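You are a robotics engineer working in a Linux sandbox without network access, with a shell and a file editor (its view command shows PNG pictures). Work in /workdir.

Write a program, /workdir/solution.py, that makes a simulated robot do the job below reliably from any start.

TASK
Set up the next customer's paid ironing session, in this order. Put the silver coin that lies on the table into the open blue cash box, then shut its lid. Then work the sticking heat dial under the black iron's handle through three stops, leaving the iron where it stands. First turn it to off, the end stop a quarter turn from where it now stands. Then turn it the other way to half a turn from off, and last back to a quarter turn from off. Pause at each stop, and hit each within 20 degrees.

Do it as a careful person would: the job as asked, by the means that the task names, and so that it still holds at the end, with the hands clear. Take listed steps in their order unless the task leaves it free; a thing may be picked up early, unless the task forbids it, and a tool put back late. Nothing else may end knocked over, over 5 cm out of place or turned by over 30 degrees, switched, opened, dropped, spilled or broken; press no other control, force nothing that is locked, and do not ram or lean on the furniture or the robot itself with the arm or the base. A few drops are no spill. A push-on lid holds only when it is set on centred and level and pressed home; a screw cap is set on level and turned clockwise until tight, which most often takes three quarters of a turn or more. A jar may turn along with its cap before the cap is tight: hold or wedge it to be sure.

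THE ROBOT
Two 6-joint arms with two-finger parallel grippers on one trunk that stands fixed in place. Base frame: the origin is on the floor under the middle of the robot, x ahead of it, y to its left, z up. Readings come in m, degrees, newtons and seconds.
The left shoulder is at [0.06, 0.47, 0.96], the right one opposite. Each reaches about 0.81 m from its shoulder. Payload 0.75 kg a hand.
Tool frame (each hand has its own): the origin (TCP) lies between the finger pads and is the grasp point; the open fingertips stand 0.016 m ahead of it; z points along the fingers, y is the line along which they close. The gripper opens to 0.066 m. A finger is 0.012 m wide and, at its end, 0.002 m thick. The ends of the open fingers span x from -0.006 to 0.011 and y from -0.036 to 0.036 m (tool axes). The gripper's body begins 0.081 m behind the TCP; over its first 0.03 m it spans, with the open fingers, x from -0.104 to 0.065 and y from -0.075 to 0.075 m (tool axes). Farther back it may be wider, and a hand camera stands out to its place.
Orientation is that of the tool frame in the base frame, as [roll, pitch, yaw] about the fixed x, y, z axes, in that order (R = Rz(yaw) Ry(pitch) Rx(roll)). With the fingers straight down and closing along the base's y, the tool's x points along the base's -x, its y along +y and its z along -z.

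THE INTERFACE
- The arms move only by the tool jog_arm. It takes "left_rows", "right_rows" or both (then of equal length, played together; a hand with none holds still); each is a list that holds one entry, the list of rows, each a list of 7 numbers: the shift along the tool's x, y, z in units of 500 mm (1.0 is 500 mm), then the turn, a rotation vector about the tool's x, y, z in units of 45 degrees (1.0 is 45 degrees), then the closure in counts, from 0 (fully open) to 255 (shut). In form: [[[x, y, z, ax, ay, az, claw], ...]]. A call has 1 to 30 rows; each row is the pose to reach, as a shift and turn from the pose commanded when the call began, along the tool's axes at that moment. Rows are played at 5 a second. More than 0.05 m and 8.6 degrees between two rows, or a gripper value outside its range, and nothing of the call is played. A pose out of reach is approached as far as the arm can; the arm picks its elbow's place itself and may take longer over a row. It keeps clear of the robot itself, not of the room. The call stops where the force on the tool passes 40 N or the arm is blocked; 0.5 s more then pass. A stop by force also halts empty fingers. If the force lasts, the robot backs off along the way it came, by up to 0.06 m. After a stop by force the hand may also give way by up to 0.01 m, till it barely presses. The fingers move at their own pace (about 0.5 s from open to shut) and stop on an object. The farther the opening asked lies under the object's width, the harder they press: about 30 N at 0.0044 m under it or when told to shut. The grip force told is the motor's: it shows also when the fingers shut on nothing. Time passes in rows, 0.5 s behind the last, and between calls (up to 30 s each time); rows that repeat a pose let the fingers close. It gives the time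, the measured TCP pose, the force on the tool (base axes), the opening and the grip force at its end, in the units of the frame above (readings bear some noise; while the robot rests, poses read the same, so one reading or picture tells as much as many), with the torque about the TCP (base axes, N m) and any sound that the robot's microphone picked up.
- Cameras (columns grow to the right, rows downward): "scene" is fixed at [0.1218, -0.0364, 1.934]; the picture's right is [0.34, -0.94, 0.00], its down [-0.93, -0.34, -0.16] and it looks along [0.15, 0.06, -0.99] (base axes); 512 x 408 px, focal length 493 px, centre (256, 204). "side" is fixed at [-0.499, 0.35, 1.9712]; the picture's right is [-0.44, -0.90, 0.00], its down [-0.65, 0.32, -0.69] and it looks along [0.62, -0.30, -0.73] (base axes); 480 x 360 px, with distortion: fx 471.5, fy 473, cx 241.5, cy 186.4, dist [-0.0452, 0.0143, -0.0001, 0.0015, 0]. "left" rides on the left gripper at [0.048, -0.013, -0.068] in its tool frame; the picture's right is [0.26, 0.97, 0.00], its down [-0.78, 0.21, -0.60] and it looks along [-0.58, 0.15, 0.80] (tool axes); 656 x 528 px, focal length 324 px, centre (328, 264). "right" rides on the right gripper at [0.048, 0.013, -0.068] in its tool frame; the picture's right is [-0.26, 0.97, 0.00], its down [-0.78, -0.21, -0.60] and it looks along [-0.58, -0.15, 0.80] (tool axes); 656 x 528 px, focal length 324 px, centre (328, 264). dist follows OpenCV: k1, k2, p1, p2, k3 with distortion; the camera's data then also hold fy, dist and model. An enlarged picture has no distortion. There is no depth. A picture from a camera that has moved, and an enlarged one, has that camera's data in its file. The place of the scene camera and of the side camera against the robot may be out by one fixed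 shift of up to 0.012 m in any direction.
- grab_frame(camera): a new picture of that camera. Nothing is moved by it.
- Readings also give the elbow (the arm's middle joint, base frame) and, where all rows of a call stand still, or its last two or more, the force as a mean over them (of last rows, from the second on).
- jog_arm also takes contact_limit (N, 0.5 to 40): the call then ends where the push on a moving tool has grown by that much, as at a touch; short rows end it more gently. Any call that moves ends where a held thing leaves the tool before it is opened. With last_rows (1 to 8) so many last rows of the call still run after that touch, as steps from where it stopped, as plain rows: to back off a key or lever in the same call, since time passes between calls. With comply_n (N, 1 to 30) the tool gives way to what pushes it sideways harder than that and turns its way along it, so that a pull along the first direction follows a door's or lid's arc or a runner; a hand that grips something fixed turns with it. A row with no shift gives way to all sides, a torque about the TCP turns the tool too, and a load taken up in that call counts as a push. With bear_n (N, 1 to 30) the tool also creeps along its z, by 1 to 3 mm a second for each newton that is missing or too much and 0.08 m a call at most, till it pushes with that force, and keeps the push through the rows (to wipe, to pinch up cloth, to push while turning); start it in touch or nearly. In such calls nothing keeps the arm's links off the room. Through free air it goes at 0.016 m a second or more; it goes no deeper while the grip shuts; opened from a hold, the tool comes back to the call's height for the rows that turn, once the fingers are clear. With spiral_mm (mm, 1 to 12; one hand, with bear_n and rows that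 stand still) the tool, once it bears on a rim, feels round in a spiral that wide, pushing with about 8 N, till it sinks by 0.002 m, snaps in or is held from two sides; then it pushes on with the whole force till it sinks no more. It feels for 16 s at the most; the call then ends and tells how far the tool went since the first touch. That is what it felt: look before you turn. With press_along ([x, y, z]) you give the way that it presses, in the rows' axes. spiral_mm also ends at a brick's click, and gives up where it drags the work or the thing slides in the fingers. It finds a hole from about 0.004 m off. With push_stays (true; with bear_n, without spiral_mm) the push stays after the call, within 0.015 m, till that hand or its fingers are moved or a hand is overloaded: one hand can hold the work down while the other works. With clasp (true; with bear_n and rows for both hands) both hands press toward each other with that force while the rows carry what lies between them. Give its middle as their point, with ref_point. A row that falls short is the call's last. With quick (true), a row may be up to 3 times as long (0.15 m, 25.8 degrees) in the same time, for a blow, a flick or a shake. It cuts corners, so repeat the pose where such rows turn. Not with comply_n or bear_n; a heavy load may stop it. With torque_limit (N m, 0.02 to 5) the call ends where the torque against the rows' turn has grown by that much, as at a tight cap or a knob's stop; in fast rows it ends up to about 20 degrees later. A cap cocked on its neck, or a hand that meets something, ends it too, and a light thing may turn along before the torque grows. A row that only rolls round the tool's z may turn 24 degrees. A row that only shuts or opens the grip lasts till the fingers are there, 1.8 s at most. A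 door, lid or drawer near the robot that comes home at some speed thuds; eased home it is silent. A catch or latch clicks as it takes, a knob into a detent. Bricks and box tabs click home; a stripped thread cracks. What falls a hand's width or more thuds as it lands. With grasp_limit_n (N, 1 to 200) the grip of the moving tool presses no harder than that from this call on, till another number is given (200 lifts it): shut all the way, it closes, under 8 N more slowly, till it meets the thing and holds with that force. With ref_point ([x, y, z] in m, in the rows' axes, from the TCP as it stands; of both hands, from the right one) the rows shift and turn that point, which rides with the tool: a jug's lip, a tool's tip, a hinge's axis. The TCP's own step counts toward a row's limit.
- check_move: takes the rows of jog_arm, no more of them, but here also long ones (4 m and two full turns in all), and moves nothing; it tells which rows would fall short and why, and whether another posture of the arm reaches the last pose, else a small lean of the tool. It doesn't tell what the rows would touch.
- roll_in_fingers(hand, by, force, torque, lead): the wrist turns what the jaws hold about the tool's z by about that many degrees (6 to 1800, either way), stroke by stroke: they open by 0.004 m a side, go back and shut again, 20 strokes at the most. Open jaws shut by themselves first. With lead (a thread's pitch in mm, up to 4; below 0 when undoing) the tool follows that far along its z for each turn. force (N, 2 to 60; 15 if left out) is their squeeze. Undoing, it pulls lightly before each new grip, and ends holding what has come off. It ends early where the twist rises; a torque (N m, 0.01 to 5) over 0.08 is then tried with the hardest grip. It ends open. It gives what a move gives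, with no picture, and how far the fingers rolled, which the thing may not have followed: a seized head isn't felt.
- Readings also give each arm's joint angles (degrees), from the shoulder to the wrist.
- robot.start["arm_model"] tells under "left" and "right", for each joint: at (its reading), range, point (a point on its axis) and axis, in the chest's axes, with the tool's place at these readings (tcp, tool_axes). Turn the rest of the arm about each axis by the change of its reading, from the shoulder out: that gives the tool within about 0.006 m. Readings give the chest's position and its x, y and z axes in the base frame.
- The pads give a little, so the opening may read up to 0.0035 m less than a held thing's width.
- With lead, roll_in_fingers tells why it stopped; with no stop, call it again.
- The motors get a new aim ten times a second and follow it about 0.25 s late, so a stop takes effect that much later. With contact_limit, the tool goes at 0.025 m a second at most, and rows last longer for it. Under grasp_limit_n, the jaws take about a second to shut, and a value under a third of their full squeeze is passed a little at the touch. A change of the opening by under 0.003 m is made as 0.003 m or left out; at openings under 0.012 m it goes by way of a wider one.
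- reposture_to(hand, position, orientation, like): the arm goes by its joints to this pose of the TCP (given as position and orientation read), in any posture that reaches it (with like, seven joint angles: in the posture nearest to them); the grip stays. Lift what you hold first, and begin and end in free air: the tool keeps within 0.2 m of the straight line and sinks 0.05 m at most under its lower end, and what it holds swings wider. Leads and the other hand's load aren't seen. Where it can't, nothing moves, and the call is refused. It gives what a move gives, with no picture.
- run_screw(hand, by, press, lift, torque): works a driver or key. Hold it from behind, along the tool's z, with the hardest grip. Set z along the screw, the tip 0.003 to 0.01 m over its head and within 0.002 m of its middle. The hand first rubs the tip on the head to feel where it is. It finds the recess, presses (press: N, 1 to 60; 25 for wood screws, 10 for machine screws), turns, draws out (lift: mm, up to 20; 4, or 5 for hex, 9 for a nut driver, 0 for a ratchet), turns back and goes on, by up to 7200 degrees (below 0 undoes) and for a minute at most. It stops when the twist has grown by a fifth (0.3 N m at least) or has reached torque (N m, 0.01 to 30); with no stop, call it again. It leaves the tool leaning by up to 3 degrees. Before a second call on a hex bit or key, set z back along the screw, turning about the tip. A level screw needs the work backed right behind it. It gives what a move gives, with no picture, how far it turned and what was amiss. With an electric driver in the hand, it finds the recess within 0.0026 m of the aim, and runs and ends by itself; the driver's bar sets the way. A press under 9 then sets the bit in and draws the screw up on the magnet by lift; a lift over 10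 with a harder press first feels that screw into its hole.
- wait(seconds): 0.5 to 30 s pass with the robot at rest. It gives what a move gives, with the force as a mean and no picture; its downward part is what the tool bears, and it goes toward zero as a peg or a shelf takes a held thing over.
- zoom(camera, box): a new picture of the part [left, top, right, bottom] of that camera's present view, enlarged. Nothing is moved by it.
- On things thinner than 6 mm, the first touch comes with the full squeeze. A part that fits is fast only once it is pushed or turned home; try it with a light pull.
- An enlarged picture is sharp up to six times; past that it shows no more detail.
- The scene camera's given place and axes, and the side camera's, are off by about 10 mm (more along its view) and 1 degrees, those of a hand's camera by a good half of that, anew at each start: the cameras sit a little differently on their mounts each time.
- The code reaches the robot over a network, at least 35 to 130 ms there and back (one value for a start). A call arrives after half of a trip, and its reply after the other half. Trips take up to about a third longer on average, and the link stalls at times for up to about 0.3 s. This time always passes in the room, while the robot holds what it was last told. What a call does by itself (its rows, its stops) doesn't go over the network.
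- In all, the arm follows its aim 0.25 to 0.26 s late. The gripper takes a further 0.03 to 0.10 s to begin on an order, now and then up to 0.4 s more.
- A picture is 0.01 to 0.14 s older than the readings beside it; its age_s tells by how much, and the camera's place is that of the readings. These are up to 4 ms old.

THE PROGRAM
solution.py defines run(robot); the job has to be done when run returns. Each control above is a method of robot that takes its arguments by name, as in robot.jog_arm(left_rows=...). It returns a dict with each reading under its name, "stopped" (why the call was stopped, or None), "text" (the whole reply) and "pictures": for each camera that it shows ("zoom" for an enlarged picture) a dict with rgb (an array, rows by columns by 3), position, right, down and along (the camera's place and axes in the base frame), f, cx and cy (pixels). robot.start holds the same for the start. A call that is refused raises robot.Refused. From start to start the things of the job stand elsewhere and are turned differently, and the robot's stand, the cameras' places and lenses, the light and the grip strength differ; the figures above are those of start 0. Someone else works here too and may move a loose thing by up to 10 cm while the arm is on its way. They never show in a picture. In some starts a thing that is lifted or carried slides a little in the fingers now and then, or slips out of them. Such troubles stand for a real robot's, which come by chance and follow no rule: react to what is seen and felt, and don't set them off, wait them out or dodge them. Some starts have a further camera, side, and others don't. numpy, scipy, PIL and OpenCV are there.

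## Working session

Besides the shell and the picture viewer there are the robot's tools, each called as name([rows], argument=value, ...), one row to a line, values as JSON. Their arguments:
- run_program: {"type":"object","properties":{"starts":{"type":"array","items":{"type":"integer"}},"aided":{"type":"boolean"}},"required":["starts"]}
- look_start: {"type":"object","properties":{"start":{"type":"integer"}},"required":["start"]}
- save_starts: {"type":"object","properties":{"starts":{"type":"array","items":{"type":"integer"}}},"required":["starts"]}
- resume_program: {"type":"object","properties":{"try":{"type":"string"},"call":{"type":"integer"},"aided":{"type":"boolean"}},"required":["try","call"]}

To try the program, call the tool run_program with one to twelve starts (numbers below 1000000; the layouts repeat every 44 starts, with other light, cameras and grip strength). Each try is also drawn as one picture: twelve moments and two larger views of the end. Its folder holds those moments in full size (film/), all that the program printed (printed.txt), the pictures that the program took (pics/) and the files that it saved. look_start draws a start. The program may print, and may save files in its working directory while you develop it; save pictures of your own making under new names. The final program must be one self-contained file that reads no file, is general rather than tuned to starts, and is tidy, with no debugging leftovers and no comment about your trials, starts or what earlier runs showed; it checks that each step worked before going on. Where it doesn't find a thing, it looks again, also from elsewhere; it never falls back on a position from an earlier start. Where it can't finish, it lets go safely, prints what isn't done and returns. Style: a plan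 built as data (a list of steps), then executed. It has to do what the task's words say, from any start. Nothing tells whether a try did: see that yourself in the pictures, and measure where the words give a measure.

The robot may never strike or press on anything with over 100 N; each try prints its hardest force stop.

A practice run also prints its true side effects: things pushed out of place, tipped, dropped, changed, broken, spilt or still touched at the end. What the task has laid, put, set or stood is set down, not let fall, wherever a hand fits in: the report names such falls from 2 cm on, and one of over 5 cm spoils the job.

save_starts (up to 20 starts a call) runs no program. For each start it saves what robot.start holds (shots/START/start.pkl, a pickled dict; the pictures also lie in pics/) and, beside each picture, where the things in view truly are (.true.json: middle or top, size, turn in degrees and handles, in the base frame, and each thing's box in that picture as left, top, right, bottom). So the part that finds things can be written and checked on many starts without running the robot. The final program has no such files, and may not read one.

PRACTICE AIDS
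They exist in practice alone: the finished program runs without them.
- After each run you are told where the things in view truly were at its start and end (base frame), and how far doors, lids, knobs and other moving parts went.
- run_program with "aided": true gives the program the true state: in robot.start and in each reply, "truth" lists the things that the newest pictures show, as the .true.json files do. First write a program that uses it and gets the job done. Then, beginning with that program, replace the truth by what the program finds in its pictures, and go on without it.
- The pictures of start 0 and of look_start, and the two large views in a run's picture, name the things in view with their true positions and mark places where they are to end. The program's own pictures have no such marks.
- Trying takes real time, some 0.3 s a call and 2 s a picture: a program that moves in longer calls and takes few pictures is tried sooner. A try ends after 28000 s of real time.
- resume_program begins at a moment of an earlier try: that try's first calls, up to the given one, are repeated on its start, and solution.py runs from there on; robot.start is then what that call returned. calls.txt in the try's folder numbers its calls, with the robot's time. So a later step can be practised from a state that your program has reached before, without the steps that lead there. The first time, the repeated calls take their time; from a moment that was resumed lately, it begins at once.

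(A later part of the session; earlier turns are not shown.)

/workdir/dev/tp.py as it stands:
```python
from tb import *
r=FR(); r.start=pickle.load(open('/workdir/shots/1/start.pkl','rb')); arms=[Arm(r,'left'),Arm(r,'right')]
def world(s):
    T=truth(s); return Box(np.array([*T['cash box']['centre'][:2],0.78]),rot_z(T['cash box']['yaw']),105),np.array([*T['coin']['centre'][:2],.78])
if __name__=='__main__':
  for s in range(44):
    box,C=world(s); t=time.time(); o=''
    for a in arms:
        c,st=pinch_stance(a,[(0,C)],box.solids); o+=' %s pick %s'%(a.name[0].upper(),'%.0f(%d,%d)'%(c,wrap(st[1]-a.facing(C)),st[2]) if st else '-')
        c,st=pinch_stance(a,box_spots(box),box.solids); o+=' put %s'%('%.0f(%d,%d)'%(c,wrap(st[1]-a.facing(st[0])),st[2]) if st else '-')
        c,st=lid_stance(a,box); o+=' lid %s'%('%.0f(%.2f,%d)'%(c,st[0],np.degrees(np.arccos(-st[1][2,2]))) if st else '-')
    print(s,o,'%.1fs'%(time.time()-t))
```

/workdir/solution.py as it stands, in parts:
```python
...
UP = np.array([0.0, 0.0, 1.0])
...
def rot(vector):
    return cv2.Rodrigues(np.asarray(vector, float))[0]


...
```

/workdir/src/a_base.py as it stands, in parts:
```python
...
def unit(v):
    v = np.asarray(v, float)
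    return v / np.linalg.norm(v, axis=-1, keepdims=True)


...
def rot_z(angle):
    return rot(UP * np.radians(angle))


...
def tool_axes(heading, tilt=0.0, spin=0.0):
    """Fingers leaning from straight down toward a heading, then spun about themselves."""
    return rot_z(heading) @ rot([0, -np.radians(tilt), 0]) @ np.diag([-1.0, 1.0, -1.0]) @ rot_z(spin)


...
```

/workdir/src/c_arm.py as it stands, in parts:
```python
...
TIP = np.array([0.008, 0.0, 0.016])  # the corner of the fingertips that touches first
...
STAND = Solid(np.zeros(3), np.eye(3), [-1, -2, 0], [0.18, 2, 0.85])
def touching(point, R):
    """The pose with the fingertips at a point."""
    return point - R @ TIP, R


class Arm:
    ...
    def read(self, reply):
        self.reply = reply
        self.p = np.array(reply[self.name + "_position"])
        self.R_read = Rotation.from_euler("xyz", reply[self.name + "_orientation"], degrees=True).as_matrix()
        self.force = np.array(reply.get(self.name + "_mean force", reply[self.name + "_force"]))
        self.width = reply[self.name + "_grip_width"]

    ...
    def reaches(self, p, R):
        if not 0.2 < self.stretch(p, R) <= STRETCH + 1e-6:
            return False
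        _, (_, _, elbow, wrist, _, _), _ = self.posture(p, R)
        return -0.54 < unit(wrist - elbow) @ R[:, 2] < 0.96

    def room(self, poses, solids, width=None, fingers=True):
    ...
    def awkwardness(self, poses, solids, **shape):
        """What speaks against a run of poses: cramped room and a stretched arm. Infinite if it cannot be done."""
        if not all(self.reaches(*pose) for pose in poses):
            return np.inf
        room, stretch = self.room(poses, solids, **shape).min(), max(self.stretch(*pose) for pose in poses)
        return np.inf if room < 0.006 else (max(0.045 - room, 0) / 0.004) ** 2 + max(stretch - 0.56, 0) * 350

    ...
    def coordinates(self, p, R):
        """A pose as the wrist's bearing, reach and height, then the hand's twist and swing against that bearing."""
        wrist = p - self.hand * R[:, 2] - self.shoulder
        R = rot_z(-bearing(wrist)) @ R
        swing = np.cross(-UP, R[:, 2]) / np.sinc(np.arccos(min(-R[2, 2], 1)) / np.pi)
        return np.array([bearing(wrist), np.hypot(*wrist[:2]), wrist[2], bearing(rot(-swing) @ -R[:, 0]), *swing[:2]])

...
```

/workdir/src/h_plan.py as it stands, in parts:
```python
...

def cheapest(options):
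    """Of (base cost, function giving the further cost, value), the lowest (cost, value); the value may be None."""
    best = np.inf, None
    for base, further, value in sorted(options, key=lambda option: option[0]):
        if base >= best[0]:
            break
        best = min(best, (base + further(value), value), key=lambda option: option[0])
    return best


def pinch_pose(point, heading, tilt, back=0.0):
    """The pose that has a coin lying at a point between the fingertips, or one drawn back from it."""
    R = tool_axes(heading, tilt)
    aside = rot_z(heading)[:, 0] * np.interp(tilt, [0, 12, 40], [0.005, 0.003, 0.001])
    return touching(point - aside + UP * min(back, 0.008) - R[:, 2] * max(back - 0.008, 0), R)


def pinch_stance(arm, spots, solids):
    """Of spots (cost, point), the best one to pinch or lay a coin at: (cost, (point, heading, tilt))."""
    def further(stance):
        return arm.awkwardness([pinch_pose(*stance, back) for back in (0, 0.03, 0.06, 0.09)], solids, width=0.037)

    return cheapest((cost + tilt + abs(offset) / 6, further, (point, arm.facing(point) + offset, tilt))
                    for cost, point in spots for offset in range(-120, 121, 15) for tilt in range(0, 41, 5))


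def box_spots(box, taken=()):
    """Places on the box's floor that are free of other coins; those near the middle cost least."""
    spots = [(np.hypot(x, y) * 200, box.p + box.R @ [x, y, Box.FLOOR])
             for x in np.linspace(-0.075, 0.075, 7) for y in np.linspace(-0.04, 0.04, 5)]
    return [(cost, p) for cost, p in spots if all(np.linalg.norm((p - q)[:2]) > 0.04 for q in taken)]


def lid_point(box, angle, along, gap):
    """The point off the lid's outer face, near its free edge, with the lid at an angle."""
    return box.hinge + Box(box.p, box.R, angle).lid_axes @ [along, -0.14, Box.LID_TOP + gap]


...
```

```bash
cd /workdir; python - <<'E'
p='/workdir/src/c_arm.py'; s=open(p).read()
s=s.replace('''        return -0.54 < unit(wrist - elbow) @ R[:, 2] < 0.96
''','''        hinge = np.cross(wrist - elbow, R[:, 2])
        roll, twist = np.degrees(np.arctan2(hinge @ R[:, 0], hinge @ R[:, 1])), self.coordinates(p, R)[3]
        return -0.5 < unit(wrist - elbow) @ R[:, 2] < 0.96 and max(abs(roll), abs(twist)) < 165 and abs(roll - twist) < 90
''')
open(p,'w').write(s)
p='/workdir/src/h_plan.py'; s=open(p).read()
s=s.replace("np.interp(tilt, [0, 12, 40], [0.005, 0.003, 0.001])","np.interp(tilt, [-40, -12, 0, 12, 40], [0.001, 0.003, 0.005, 0.003, 0.001])")
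a=s.index('def pinch_pose'); b=s.index('def box_spots')
s=s[:a]+'''def pinch_pose(point, heading, tilt, back=0.0):
    """The pose that has a coin lying at a point between the fingertips, or one drawn back from it."""
    R = tool_axes(heading, tilt)
    lowest = TIP if tilt >= 0 else TIP - [0.01, 0, 0]
    aside = rot_z(heading)[:, 0] * np.interp(abs(tilt), [0, 12, 40], [0.005, 0.003, 0.001]) * (1 if tilt >= 0 else -1)
    return point - aside - R @ lowest + UP * min(back, 0.008) - R[:, 2] * max(back - 0.008, 0), R


def pinch_stance(arm, spots, solids):
    """Of spots (cost, point), the best one to pinch or lay a coin at: (cost, (point, heading, tilt))."""
    def further(stance):
        return arm.awkwardness([pinch_pose(*stance, back) for back in (0, 0.03, 0.06, 0.09)], solids, width=0.037)

    return cheapest((cost + max(tilt, -1.5 * tilt) + abs(offset) / 6, further, (point, arm.facing(point) + offset, tilt))
                    for cost, point in spots for offset in range(-170, 171, 10) for tilt in range(-40, 41, 5))


'''+s[b:]
a=s.index('def lid_point')
s=s[:a]+'''def lid_pose(box, stance, angle, gap=0.0):
    """The pose with the fingertips on the back of the lid as it stands at an angle, or a level gap behind it."""
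    along, radius, R = stance
    on_lid = box.hinge + box.R @ rot([-np.radians(angle), 0, 0]) @ [along, -radius, Box.LID_TOP]
    return touching(on_lid + box.R[:, 1] * gap, R)


def lid_stance(arm, box):
    """How to tip the open lid over from behind with shut fingers: (cost, (along the hinge, radius, axes))."""
    states = {angle: Box(box.p, box.R, angle).solids for angle in (105, 90, 75, 60, 45)}

    def further(stance):
        p, R = lid_pose(box, stance, box.lid, LID_GAP)
        cost = arm.awkwardness([(p, R), (p - R[:, 2] * 0.04, R)], box.solids + [STAND], width=0)
        for angle in (105, 90, 75, 60) if cost < np.inf else ():
            cost += arm.awkwardness([lid_pose(box, stance, angle, 0.01)], states[angle] + states[angle - 15], fingers=False) / 4
        return cost

    facing = arm.facing(box.hinge)
    return cheapest((abs(along) * 200 + (0.15 - radius) * 500 + tilt + (abs(offset) + abs(spin)) / 8, further,
                     (along, radius, tool_axes(facing + offset, tilt, spin)))
                    for along in (0, -0.05, 0.05, -0.1, 0.1) for radius in (0.15, 0.12) for offset in range(-75, 76, 25)
                    for tilt in range(0, 49, 8) for spin in (0, -45, 45, -90, 90))
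'''
s=s.replace("def cheapest","LID_GAP = 0.05\n\n\ndef cheapest")
open(p,'w').write(s)
E
cd dev; sed -i "s/st\[1\]\[2,2\]/st[2][2,2]/; s/'%.0f(%.2f,%d)'%(c,st\[0\],/'%.0f(%.2f,%.2f,%d)'%(c,st[0],st[1],/; s/for s in range(44):/for s in [int(k) for k in sys.argv[1:]] or range(44):/" tp.py; python tp.py 0 1 2 8 10 12 13 14 17 18 22 24 26 31 33 34 35 40
```

```text
0  L pick 10(10,0) put 13(10,0) lid 41(0.00,0.15,15) R pick 20(0,20) put - lid 98(-0.10,0.15,48) 4.4s
1  L pick - put 35(-20,0) lid 24(0.00,0.15,0) R pick 130(20,40) put - lid 76(0.05,0.12,48) 7.3s
2  L pick 41(10,30) put 20(-30,0) lid 39(0.00,0.15,15) R pick 0(0,0) put 77(-20,20) lid - 6.5s
8  L pick 25(-30,-10) put 28(40,0) lid 31(0.00,0.15,0) R pick 30(0,30) put - lid - 5.7s
10  L pick 67(30,20) put 35(30,0) lid 27(0.00,0.15,0) R pick 9(0,5) put 110(20,35) lid - 8.2s
12  L pick 27(-40,-10) put 38(40,5) lid 43(0.00,0.15,7) R pick 27(20,20) put - lid 172(0.10,0.12,48) 8.2s
13  L pick 37(0,35) put 34(-10,5) lid 130(-0.10,0.15,24) R pick 0(0,0) put 108(0,35) lid - 7.8s
14  L pick - put 32(-10,5) lid 135(-0.10,0.15,24) R pick 0(0,0) put 62(-20,5) lid 94(0.10,0.15,40) 7.2s
17  L pick - put 31(-10,5) lid 22(0.00,0.15,0) R pick 11(0,10) put - lid 87(0.10,0.12,48) 6.6s
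18  L pick 24(10,10) put 34(-20,0) lid 126(-0.05,0.15,24) R pick 4(20,0) put 141(-10,40) lid 170(0.10,0.15,48) 8.0s
22  L pick 70(-40,-15) put 37(-40,0) lid 70(0.00,0.15,15) R pick 49(10,20) put - lid 77(0.10,0.15,40) 8.0s
24  L pick 100(-60,-35) put 33(-20,5) lid 26(0.00,0.15,0) R pick 109(0,35) put - lid 77(0.05,0.12,48) 7.4s
26  L pick 104(-50,-20) put 14(10,0) lid 40(0.00,0.15,15) R pick 68(-20,35) put - lid 73(-0.10,0.15,40) 5.4s
31  L pick 6(30,0) put 31(10,5) lid 79(-0.10,0.15,15) R pick 9(0,5) put - lid - 6.6s
33  L pick - put 35(20,0) lid 59(-0.10,0.15,7) R pick 20(30,10) put 109(10,35) lid - 6.7s
34  L pick - put 14(10,0) lid 33(0.00,0.15,7) R pick 0(0,0) put - lid 66(-0.10,0.15,24) 4.5s
35  L pick - put 33(-20,5) lid 55(-0.05,0.15,7) R pick - put - lid 154(0.10,0.15,48) 6.5s
40  L pick - put 37(30,0) lid - R pick 45(-10,20) put 62(-10,5) lid 43(0.00,0.15,24) 6.6s
```

```bash
cd /workdir && wc -l src/*.py && cat src/a_base.py src/b_view.py
```

```text
   97 src/a_base.py
  124 src/b_view.py
  269 src/c_arm.py
  112 src/d_dial.py
   63 src/e_coin.py
  152 src/f_box.py
   52 src/g_iron.py
   64 src/h_plan.py
  933 total
"""Put the coin into the cash box, shut its lid, and work the iron's heat dial through its stops.

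Lengths are in metres and angles in degrees. A pose is a position p and a rotation matrix R.
"""
from itertools import product

import cv2
import numpy as np
from scipy.optimize import least_squares, minimize
from scipy.spatial.transform import Rotation

UP = np.array([0.0, 0.0, 1.0])
TABLE_Z = 0.78


class Failure(Exception):
    """A step cannot be finished."""


# ---------------------------------------------------------------- geometry

def unit(v):
    v = np.asarray(v, float)
    return v / np.linalg.norm(v, axis=-1, keepdims=True)


def wrap(angle):
    return (angle + 180) % 360 - 180


def rot(vector):
    return cv2.Rodrigues(np.asarray(vector, float))[0]


def rot_vector(R):
    return Rotation.from_matrix(R).as_rotvec()


def rot_z(angle):
    return rot(UP * np.radians(angle))


def bearing(v):
    return float(np.degrees(np.arctan2(v[1], v[0])))


def tool_axes(heading, tilt=0.0, spin=0.0):
    """Fingers leaning from straight down toward a heading, then spun about themselves."""
    return rot_z(heading) @ rot([0, -np.radians(tilt), 0]) @ np.diag([-1.0, 1.0, -1.0]) @ rot_z(spin)


def line(start, end, step=0.03, turn_step=6.0):
    """Evenly spaced poses after start, up to and including end."""
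    (p0, R0), (p1, R1) = start, end
    turn = rot_vector(R0.T @ R1)
    n = int(np.ceil(max(np.linalg.norm(p1 - p0) / step, np.degrees(np.linalg.norm(turn)) / turn_step, 1)))
    return [(p0 + (p1 - p0) * k / n, R0 @ rot(turn * k / n)) for k in range(1, n + 1)]


def circle(count):
    angles = np.arange(count) * 2 * np.pi / count
    return np.stack([np.cos(angles), np.sin(angles), 0 * angles], -1)


def edge_run(middle, way, count):
    """Rows of (point, direction) along a straight edge."""
    return np.hstack([middle + np.outer(np.arange(count) - (count - 1) / 2, way) * 0.012, [way] * count])


class Solid:
    """A cuboid between two corners of the frame (p, R)."""

    def __init__(self, p, R, low, high):
        self.R, self.half, self.middle = R, np.subtract(high, low) / 2, p + R @ np.add(low, high) / 2

    def local(self, points):
        return (points - self.middle) @ self.R

    def distance(self, points):
        beyond = np.abs(self.local(points)) - self.half
        return np.linalg.norm(np.maximum(beyond, 0), axis=-1) + np.minimum(beyond.max(-1), 0)

    def hides(self, points, eye):
        start = self.local(eye)
        cuts = (np.array([-self.half, self.half])[:, None] - start) / (self.local(points) - start + 1e-9)
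        return cuts.min(0).max(-1) < np.minimum(cuts.max(0).min(-1), 0.99)

    def edges(self, eye, rim):
        """Points and directions along the edges of the face at z = rim (+1 or -1) and along the outline."""
        found, facing = [], self.local(eye) / self.half
        for along, i, j in ((0, 1, 2), (1, 0, 2)):
            for si, sj in ((-1, -1), (-1, 1), (1, -1), (1, 1)):
                faces = int(si * facing[i] > 1) + int(sj * facing[j] > 1)
                if faces == 1 or (faces and sj == rim):
                    middle = self.middle + self.R[:, [i, j]] @ (self.half[[i, j]] * (si, sj))
                    found.append(edge_run(middle, self.R[:, along], int(self.half[along] / 0.006) - 1))
        return np.vstack(found)
# ---------------------------------------------------------------- pictures

class View:
    """A picture with its pinhole camera; the columns of axes are right, down and along."""

    def __init__(self, picture, position=None, axes=None):
        self.picture, self.rgb = picture, picture["rgb"]
        self.f, self.centre = picture["f"], np.array([picture["cx"], picture["cy"]])
        self.position = np.array(picture["position"]) if position is None else position
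        self.axes = np.array([picture[k] for k in ("right", "down", "along")]).T if axes is None else axes
        self.size = np.array(self.rgb.shape[1::-1])
        self.free = np.ones(self.rgb.shape[:2], np.float32)  # 0 where the fingers are in the way
        self.doubt = np.radians(1.0)  # how far the camera's axes may be out

    def project(self, points):
        q = (points - self.position) @ self.axes
        return self.centre + self.f * q[..., :2] / np.maximum(q[..., 2:], 1e-3)

    def on_plane(self, pixels, z):
        q = (np.asarray(pixels, float) - self.centre) / self.f
        rays = np.concatenate([q, np.ones_like(q[..., :1])], -1) @ self.axes.T
        return self.position + rays * (z - self.position[2]) / rays[..., 2:]

    def scale(self, point):
        """Pixels to a metre at a point."""
        return self.f / ((point - self.position) @ self.axes[:, 2])

    def shows(self, points, margin=0):
        pixels = self.project(points)
        return ((pixels >= margin) & (pixels <= self.size - margin)).all(-1)

    def sample(self, image, points):
        return sample(image, self.project(points))

    def from_above(self, image, middle, half, step):
        """The level plane through middle, with x to the right and y upward, and its points."""
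        n = int(half / step)
        x, y = np.meshgrid(np.arange(-n, n + 1) * step, np.arange(n, -n - 1, -1) * step)
        points = middle + np.stack([x, y, 0 * x], -1)
        return self.sample(image, points), points


def sample(image, pixels):
    flat = (pixels.reshape(-1, 2) - 0.5).astype(np.float32)
    padded = np.vstack([flat, np.zeros((-len(flat) % 256, 2), np.float32)]).reshape(-1, 256, 2)
    values = cv2.remap(image, padded, None, cv2.INTER_LINEAR)
    return values.reshape(-1, *image.shape[2:])[:len(flat)].reshape(pixels.shape[:-1] + image.shape[2:])


def blur(image, sigma):
    return cv2.GaussianBlur(image.astype(np.float32), (0, 0), sigma)


def disc(radius):
    return cv2.getStructuringElement(cv2.MORPH_ELLIPSE, (2 * int(max(radius, 1)) + 1,) * 2)


def gradient(image, sigma):
    """Gradient, scaled so that a step of one gives about one."""
    smooth = blur(image, sigma)
    return np.stack([cv2.Sobel(smooth, cv2.CV_32F, 1, 0), cv2.Sobel(smooth, cv2.CV_32F, 0, 1)], -1) * sigma * 0.31


def edge_normals(view, points, directions):
    tangents = unit(view.project(points + directions * 1e-4) - view.project(points))
    return np.stack([tangents[..., 1], -tangents[..., 0]], -1)


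def nearest_edges(slopes, pixels, normals, reach):
    """For each pixel, the steepest rise along its normal within reach, and how steep it is."""
    offsets = np.linspace(-reach, reach, 33)
    rise = (sample(slopes, pixels[:, None] + offsets[:, None] * normals[:, None]) * normals[:, None]).sum(-1)
    return pixels + offsets[rise.argmax(1), None] * normals, rise.max(1)


def polish(cost, x, spread):
    simplex = x + np.vstack([np.zeros(len(x)), np.eye(len(x))]) * spread
    return minimize(cost, x, method="Nelder-Mead",
                    options=dict(initial_simplex=simplex, xatol=0.02, fatol=1e-4, maxfev=500))


# ---------------------------------------------------------------- hand cameras

FINGER_OUTLINE = [((0.0161, 0.0155, -0.02), (0.0082, 0.0013, 0.016), 14),  # tool frame, from the pad's face
                  ((0.0082, 0.0, 0.016), (-0.0018, 0.0, 0.016), 10),
                  ((-0.0018, 0.0, 0.016), (-0.0133, 0.0028, -0.02), 14)]


def nominal_mount(picture, side):
    s = 1 if side == "right" else -1
    along = unit([-0.5767, -0.153 * s, 0.8025])
    right = unit(np.cross(UP, along) * -1)
    return View(picture, np.array([0.048, 0.013 * s, -0.068]), np.array([right, np.cross(along, right), along]).T)


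def fit_mount(picture, side, width):
    """Place a hand camera in its tool frame from the outline of the open fingers. Returns (view, quality)."""
    nominal = nominal_mount(picture, side)
    points, directions = [], []
    for s in (-1, 1):
        for a, b, n in FINGER_OUTLINE:
            a, b = (np.add(end, [0, width / 2, 0]) * [1, s, 1] for end in (a, b))
            points += [a + (b - a) * (k + 0.5) / n for k in range(n)]
            directions += [unit(a - b) * s] * n
    points, directions = np.array(points), np.array(directions)

    def moved(x):
        return View(picture, nominal.position + x[:3], rot(x[3:]) @ nominal.axes)

    light = np.log(picture["rgb"].max(2) + 10.0)
    steps = np.arange(-0.018, 0.0181, 0.0012)
    shifts = np.stack(np.meshgrid(steps, steps, steps), -1).reshape(-1, 3)
    rises = (nominal.sample(gradient(light, 2.5), points - shifts[:, None])
             * edge_normals(nominal, points, directions)).sum(-1)
    scores = np.clip(rises, -0.1, 0.3).mean(1)
    x, slopes = np.r_[shifts[scores.argmax()], 0, 0, 0], gradient(light, 1.0)
    for reach in (4, 2.5, 2):
        normals = edge_normals(moved(x), points, directions)
        targets, rise = nearest_edges(slopes, moved(x).project(points), normals, reach)
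        x = least_squares(lambda x: np.r_[((moved(x).project(points) - targets) * normals).sum(1) * (rise > 0.08) / 0.4,
                                          x[3:] / 0.008], x, x_scale=[0.001] * 3 + [0.01] * 3, loss="soft_l1").x
    return moved(x), scores.max()
```

```bash
cd /workdir && cat src/c_arm.py src/h_plan.py
```

```text
# ---------------------------------------------------------------- arms

STIFFNESS = np.array([190.0, 143.0, 286.0, 115.0, 115.0, 115.0])  # N m / rad: waist, shoulder, elbow, wrist
OPEN, AJAR, SHUT = 0, 115, 255  # claw counts
TIP = np.array([0.008, 0.0, 0.016])  # the corner of the fingertips that touches first
STRETCH = 0.59  # the longest way from shoulder to wrist that is used
FINGER_CORNERS = np.array([(x, y, 0.018) for x in (-0.004, 0.01) for y in (-0.001, 0.004)]
                          + [(x, y, -0.055) for x in (-0.028, 0.026) for y in (-0.001, 0.034)])
FINGER_BALLS = np.array([(3, 2, 9, 8), (2, 5, -5, 12), (2, 9, -25, 18), (0, 14, -52, 27)]) / 1000  # x, y, z, radius
HAND_BALLS = np.array([(0, -47, -105, 33), (0, 0, -100, 33), (0, 47, -105, 33), (-48, 0, -112, 30), (-82, 0, -108, 30),
                       (46, 0, -78, 26), (38, 0, -108, 26), (0, 0, -148, 42)]) / 1000
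TABLE = Solid(np.zeros(3), np.eye(3), [-1, -2, 0], [2, 2, TABLE_Z])
STAND = Solid(np.zeros(3), np.eye(3), [-1, -2, 0], [0.18, 2, 0.85])


def touching(point, R):
    """The pose with the fingertips at a point."""
    return point - R @ TIP, R


class Arm:
    """One arm. Its joints are soft and stick, so each aim leads the wanted pose by what they need.

    The hand truly leans a few degrees from its readings. That lean is learnt from level things that its camera
    sees, and R and all poses given to the arm are free of it.
    """

    def __init__(self, robot, name):
        self.robot, self.name, self.claw = robot, name, OPEN
        model = robot.start["arm_model"][name]
        points = np.array(model["point"]) + robot.start["chest position"]
        self.shoulder = points[1]
        self.upper = np.linalg.norm(points[3] - points[1])
        self.lower = np.linalg.norm(points[5] - points[3])
        self.hand = np.linalg.norm(np.add(model["tcp"], robot.start["chest position"]) - points[5])
        self.lean, self.clicks = np.zeros(3), 0
        self.read(robot.start)
        self.find_aim()
        self.mount, _ = fit_mount(robot.start["pictures"][name], name, self.width)

    def read(self, reply):
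        self.reply = reply
        self.p = np.array(reply[self.name + "_position"])
        self.R_read = Rotation.from_euler("xyz", reply[self.name + "_orientation"], degrees=True).as_matrix()
        self.force = np.array(reply.get(self.name + "_mean force", reply[self.name + "_force"]))
        self.width = reply[self.name + "_grip_width"]

    @property
    def R(self):
        return self.leaning(self.p).T @ self.R_read

    @property
    def tip(self):
        return self.p + self.R @ TIP

    def facing(self, point):
        return bearing(point - self.shoulder)

    def leaning(self, p):
        return rot(rot_z(self.facing(p)) @ self.lean)

    def level(self, point, normal):
        """Learn from the normal that a level thing was seen to have. Returns its true place, and the turn to that."""
        self.lean += rot_z(-self.facing(self.p)) @ np.cross(UP, normal)
        turn = rot(np.cross(normal, UP))
        return self.p + turn @ (point - self.p), turn

    # ---- shape and reach

    def posture(self, p, R):
        """Angles (rad) of waist, shoulder and elbow; places and axes of the six joints."""
        wrist = p - self.hand * R[:, 2]
        d = wrist - self.shoulder
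        out = unit(d * [1, 1, 0])
        a, b = self.upper, self.lower
        c = min(np.linalg.norm(d), a + b - 1e-3)
        rise = np.arctan2(d[2], d @ out) + np.arccos((a * a + c * c - b * b) / (2 * a * c))
        bend = np.pi - np.arccos((a * a + b * b - c * c) / (2 * a * b))
        elbow = self.shoulder + a * (np.cos(rise) * out + np.sin(rise) * UP)
        across = np.array([-out[1], out[0], 0])
        return (np.array([np.arctan2(d[1], d[0]), -rise, bend]),
                np.array([self.shoulder, self.shoulder, elbow, wrist, wrist, wrist]),
                np.array([UP, across, across, *R.T]))

    def stretch(self, p, R):
        return np.linalg.norm(p - self.hand * R[:, 2] - self.shoulder)

    def reaches(self, p, R):
        if not 0.2 < self.stretch(p, R) <= STRETCH + 1e-6:
            return False
        _, (_, _, elbow, wrist, _, _), _ = self.posture(p, R)
        hinge = np.cross(wrist - elbow, R[:, 2])
        roll, twist = np.degrees(np.arctan2(hinge @ R[:, 0], hinge @ R[:, 1])), self.coordinates(p, R)[3]
        return -0.5 < unit(wrist - elbow) @ R[:, 2] < 0.96 and max(abs(roll), abs(twist)) < 165 and abs(roll - twist) < 90

    def room(self, poses, solids, width=None, fingers=True):
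        """For each pose, the smallest gap between the arm and the solids."""
        finger = FINGER_BALLS + [0, (self.width if width is None else width) / 2, 0, 0]
        hand = np.vstack([HAND_BALLS, finger, finger * [1, -1, 1, 1]]) if fingers else HAND_BALLS
        share = np.linspace(0, 1, 8)[:, None]
        middles = []
        for p, R in poses:
            _, (_, _, elbow, wrist, _, _), _ = self.posture(p, R)
            middles.append(np.vstack([p + hand[:, :3] @ R.T, elbow + share * (wrist - elbow)]))
        gaps = np.min([solid.distance(np.array(middles)) for solid in solids], axis=0)
        return (gaps - np.r_[hand[:, 3], [0.038] * len(share)]).min(1)

    def awkwardness(self, poses, solids, **shape):
        """What speaks against a run of poses: cramped room and a stretched arm. Infinite if it cannot be done."""
        if not all(self.reaches(*pose) for pose in poses):
            return np.inf
        room, stretch = self.room(poses, solids, **shape).min(), max(self.stretch(*pose) for pose in poses)
        return np.inf if room < 0.006 else (max(0.045 - room, 0) / 0.004) ** 2 + max(stretch - 0.56, 0) * 350

    # ---- routes

    def coordinates(self, p, R):
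        """A pose as the wrist's bearing, reach and height, then the hand's twist and swing against that bearing."""
        wrist = p - self.hand * R[:, 2] - self.shoulder
        R = rot_z(-bearing(wrist)) @ R
        swing = np.cross(-UP, R[:, 2]) / np.sinc(np.arccos(min(-R[2, 2], 1)) / np.pi)
        return np.array([bearing(wrist), np.hypot(*wrist[:2]), wrist[2], bearing(rot(-swing) @ -R[:, 0]), *swing[:2]])

    def pose(self, coordinates):
        turn, reach, height, twist, *swing = coordinates
        R = rot_z(turn) @ rot([*swing, 0]) @ tool_axes(twist)
        return self.shoulder + rot_z(turn) @ [reach, 0, height] + self.hand * R[:, 2], R

    def sweep(self, start, end):
        """Poses from start to end, blended in coordinates."""
        count = len(line(start, end, 0.025, 5))
        a, b = self.coordinates(*start), self.coordinates(*end)
        return [self.pose(c) for c in np.linspace(a, b, max(count, int(abs(b[3] - a[3]) / 5)) + 1)[1:]]

    def raised(self, p, R, height):
        """Ways to bring a pose up to a height within reach: straight up, leaning over, or back along the fingers."""
        rise = height - p[2]
        if rise <= 0:
            return [(p, R)]
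        top, across = p + UP * rise, np.cross(unit((p - self.shoulder) * [1, 1, 0]), UP)
        leant = min((rot(across * np.radians(a)) @ R for a in range(0, 31, 5)),
                    key=lambda R: max(self.stretch(top, R), STRETCH))
        ways = [self.coordinates(*pose) for pose in ((top, R), (top, leant), (p + R[:, 2] * rise / R[2, 2], R))]
        for way in ways:
            way[1] = min(way[1], np.sqrt(STRETCH ** 2 - way[2] ** 2))
        return [self.pose(way) for way in ways]

    def route(self, start, goal, solids):
        """The shortest way that keeps well clear of the solids, or None."""
        solids = [*solids, TABLE, STAND]
        least = min(0.02, *self.room([start, goal], solids)) - 0.006

        def leg(a, b):
            poses = self.sweep(a, b)
            room = self.room(poses, solids)
            return (1 + (np.maximum(0.05 - room, 0) / 0.012) ** 2).sum() + 1e6 * (room.min() < least), poses

        routes = [leg(start, goal)]
        for height in (0.88, 0.94, 1.0, 1.08) if routes[0][0] > len(routes[0][1]) else ():
            ups = [(top, *leg(start, top)) for top in self.raised(*start, height)]
            downs = [(top, *leg(top, goal)) for top in self.raised(*goal, height)]
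            for (a, up_cost, up), (b, down_cost, down) in product(ups, downs):
                cost, over = leg(a, b)
                routes.append((up_cost + cost + down_cost, up + over + down))
        cost, poses = min(routes, key=lambda route: route[0])
        return poses if cost < 1e6 else None

    # ---- moving

    def lead(self, p, R, torques):
        """The aim at which the motors give these torques while the tool's readings are p and R."""
        _, places, axes = self.posture(p, R)
        turns = axes * (torques / STIFFNESS)[:, None]
        return p + np.cross(turns, p - places).sum(0), rot(turns.sum(0)) @ R

    def find_aim(self):
        """Work out the present aim from the force reading. Valid in free air."""
        _, places, axes = self.posture(self.p, self.R_read)
        self.aim = self.lead(self.p, self.R_read, -np.cross(axes, places[3] - places) @ self.force)

    def follow(self, poses, push=None, claw=None, **options):
        """Go through poses, exerting the force push (one for all, or one each). Returns why it stopped."""
        pushes = np.broadcast_to(np.zeros(3) if push is None else push, (len(poses), 3))
        self.claw = self.claw if claw is None else claw
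        angles, way, aims = self.posture(self.p, self.R_read)[0], np.zeros(3), []
        for (p, R), force in zip(poses, pushes):
            R = self.leaning(p) @ R
            new_angles, places, axes = self.posture(p, R)
            change, angles = new_angles - angles, new_angles
            way = np.where(np.abs(change) > 1e-5, np.clip(change / 8e-4, -1, 1), way)
            reach = np.linalg.norm((places[3] - places[0])[:2])
            friction = np.where(way > 0, [0.3, 0.16 + 3.46 * reach, 1.8], [0.3, 0.32 + 6.85 * reach, 2.2]) * way
            aim = self.lead(p, R, np.cross(axes, p - places) @ force + np.r_[friction, 0, 0, 0])
            aims += line(aims[-1] if aims else self.aim, aim, 0.045, 8.0)
        for first in range(0, len(aims), 30):
            part, (p0, R0) = aims[first:first + 30], self.aim
            rows = [[*map(float, R0.T @ (p - p0) / 0.5), *map(float, np.degrees(rot_vector(R0.T @ R)) / 45), self.claw]
                    for p, R in part]
            self.read(self.robot.jog_arm(**{self.name + "_rows": [rows]}, **options))
            self.aim = part[-1]
            self.clicks += "click" in self.reply["text"]
            stopped = self.reply["stopped"] or ("out of reach" if "out of reach" in self.reply["text"] else None)
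            if stopped or push is None:
                self.find_aim()
            if stopped:
                return stopped
        return None

    def move(self, p, R, within=None, step=0.02, **options):
        """Move in a straight line through free air; correct what is left over within."""
        for _ in range(3):
            stopped = self.follow(line((self.p, self.R), (p, R), step) + [(p, R)], **options)
            if stopped:
                raise Failure(f"the {self.name} arm was stopped: {stopped}")
            if within is None or np.linalg.norm(self.p - p) < within:
                break

    def travel(self, p, R, solids, **options):
        poses = self.route((self.p, self.R), (p, R), solids)
        stopped = self.follow(poses + [(p, R)], **options) if poses else "there is no clear way"
        if stopped:
            raise Failure(f"the {self.name} arm was stopped: {stopped}")

    def settle(self, p, R, force=4.0):
        """Come down slowly onto a surface that is expected at a pose, and rest on it. Returns the pose there."""
        for _ in range(6):
            heights = np.arange(self.p[2] - p[2] - 0.0015, 0, -0.0015)
            poses = [(p + UP * z, R) for z in np.r_[heights, 0, [-0.001] * 6]]
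            self.follow(poses, push=np.outer(np.r_[0 * heights, 0, 0.2, 0.4, 0.6, 0.8, 1, 1], -UP * force))
            sunk, p = p[2] - self.p[2], np.r_[p[:2], self.p[2]]
            if sunk < 0.002:
                return p, R
        raise Failure(f"the {self.name} hand found nothing to rest on")

    def rise(self, height):
        """Take the weight off the fingertips and lift them. Returns why it stopped."""
        heights = np.r_[0.001, 0.003, np.arange(0.006, height, 0.008), height]
        return self.follow([(self.p + UP * z, self.R) for z in heights])

    # ---- looking

    def view(self, picture):
        """A picture of the hand camera, placed by the arm's readings."""
        view = View(picture, self.p + self.R @ self.mount.position, self.R @ self.mount.axes)
        view.doubt = np.radians(3.0)
        for side in (-1, 1):
            corners = self.p + (FINGER_CORNERS + [0, self.width / 2, 0]) * [1, side, 1] @ self.R.T
            cv2.fillConvexPoly(view.free, cv2.convexHull(view.project(corners).astype(np.int32)), 0)
        return view

    def look(self):
        return self.view(self.robot.grab_frame(camera=self.name)["pictures"][self.name])

    def look_at(self, point, radius):
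        return self.view(enlarge(self.robot, self.name, self.view(self.mount.picture), point, radius))

    def viewpoint(self, point, distance, heading, tilt):
        """The pose in which a point shows in the clear part of the hand camera's picture."""
        R = tool_axes(heading, tilt)
        return point - R @ (self.mount.position + distance * unit([-0.27, 0, 1])), R


def enlarge(robot, camera, wide, point, radius):
    """An enlarged picture that reaches at least radius to each side of a point, if the camera's view allows."""
    half = wide.size * np.clip(radius * wide.scale(point) / wide.size[1], 1 / 12, 0.499)
    middle = np.clip(wide.project(point), half, wide.size - half)
    return robot.zoom(camera=camera, box=[int(k) for k in (*(middle - half), *(middle + half))])["pictures"]["zoom"]


# ---------------------------------------------------------------- choosing how to stand

LID_GAP = 0.05


def cheapest(options):
    """Of (base cost, function giving the further cost, value), the lowest (cost, value); the value may be None."""
    best = np.inf, None
    for base, further, value in sorted(options, key=lambda option: option[0]):
        if base >= best[0]:
            break
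        best = min(best, (base + further(value), value), key=lambda option: option[0])
    return best


def pinch_pose(point, heading, tilt, back=0.0):
    """The pose that has a coin lying at a point between the fingertips, or one drawn back from it."""
    R = tool_axes(heading, tilt)
    lowest = TIP if tilt >= 0 else TIP - [0.01, 0, 0]
    aside = rot_z(heading)[:, 0] * np.interp(abs(tilt), [0, 12, 40], [0.005, 0.003, 0.001]) * (1 if tilt >= 0 else -1)
    return point - aside - R @ lowest + UP * min(back, 0.008) - R[:, 2] * max(back - 0.008, 0), R


def pinch_stance(arm, spots, solids):
    """Of spots (cost, point), the best one to pinch or lay a coin at: (cost, (point, heading, tilt))."""
    def further(stance):
        return arm.awkwardness([pinch_pose(*stance, back) for back in (0, 0.03, 0.06, 0.09)], solids, width=0.037)

    return cheapest((cost + max(tilt, -1.5 * tilt) + abs(offset) / 6, further, (point, arm.facing(point) + offset, tilt))
                    for cost, point in spots for offset in range(-170, 171, 10) for tilt in range(-40, 41, 5))


def box_spots(box, taken=()):
    """Places on the box's floor that are free of other coins; those near the middle cost least."""
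    spots = [(np.hypot(x, y) * 200, box.p + box.R @ [x, y, Box.FLOOR])
             for x in np.linspace(-0.075, 0.075, 7) for y in np.linspace(-0.04, 0.04, 5)]
    return [(cost, p) for cost, p in spots if all(np.linalg.norm((p - q)[:2]) > 0.04 for q in taken)]


def lid_pose(box, stance, angle, gap=0.0):
    """The pose with the fingertips on the back of the lid as it stands at an angle, or a level gap behind it."""
    along, radius, R = stance
    on_lid = box.hinge + box.R @ rot([-np.radians(angle), 0, 0]) @ [along, -radius, Box.LID_TOP]
    return touching(on_lid + box.R[:, 1] * gap, R)


def lid_stance(arm, box):
    """How to tip the open lid over from behind with shut fingers: (cost, (along the hinge, radius, axes))."""
    states = {angle: Box(box.p, box.R, angle).solids for angle in (105, 90, 75, 60, 45)}

    def further(stance):
        p, R = lid_pose(box, stance, box.lid, LID_GAP)
        cost = arm.awkwardness([(p, R), (p - R[:, 2] * 0.04, R)], box.solids + [STAND], width=0)
        for angle in (105, 90, 75, 60) if cost < np.inf else ():
            cost += arm.awkwardness([lid_pose(box, stance, angle, 0.01)], states[angle] + states[angle - 15], fingers=False) / 4
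        return cost

    facing = arm.facing(box.hinge)
    return cheapest((abs(along) * 200 + (0.15 - radius) * 500 + tilt + (abs(offset) + abs(spin)) / 8, further,
                     (along, radius, tool_axes(facing + offset, tilt, spin)))
                    for along in (0, -0.05, 0.05, -0.1, 0.1) for radius in (0.15, 0.12) for offset in range(-75, 76, 25)
                    for tilt in range(0, 49, 8) for spin in (0, -45, 45, -90, 90))
```

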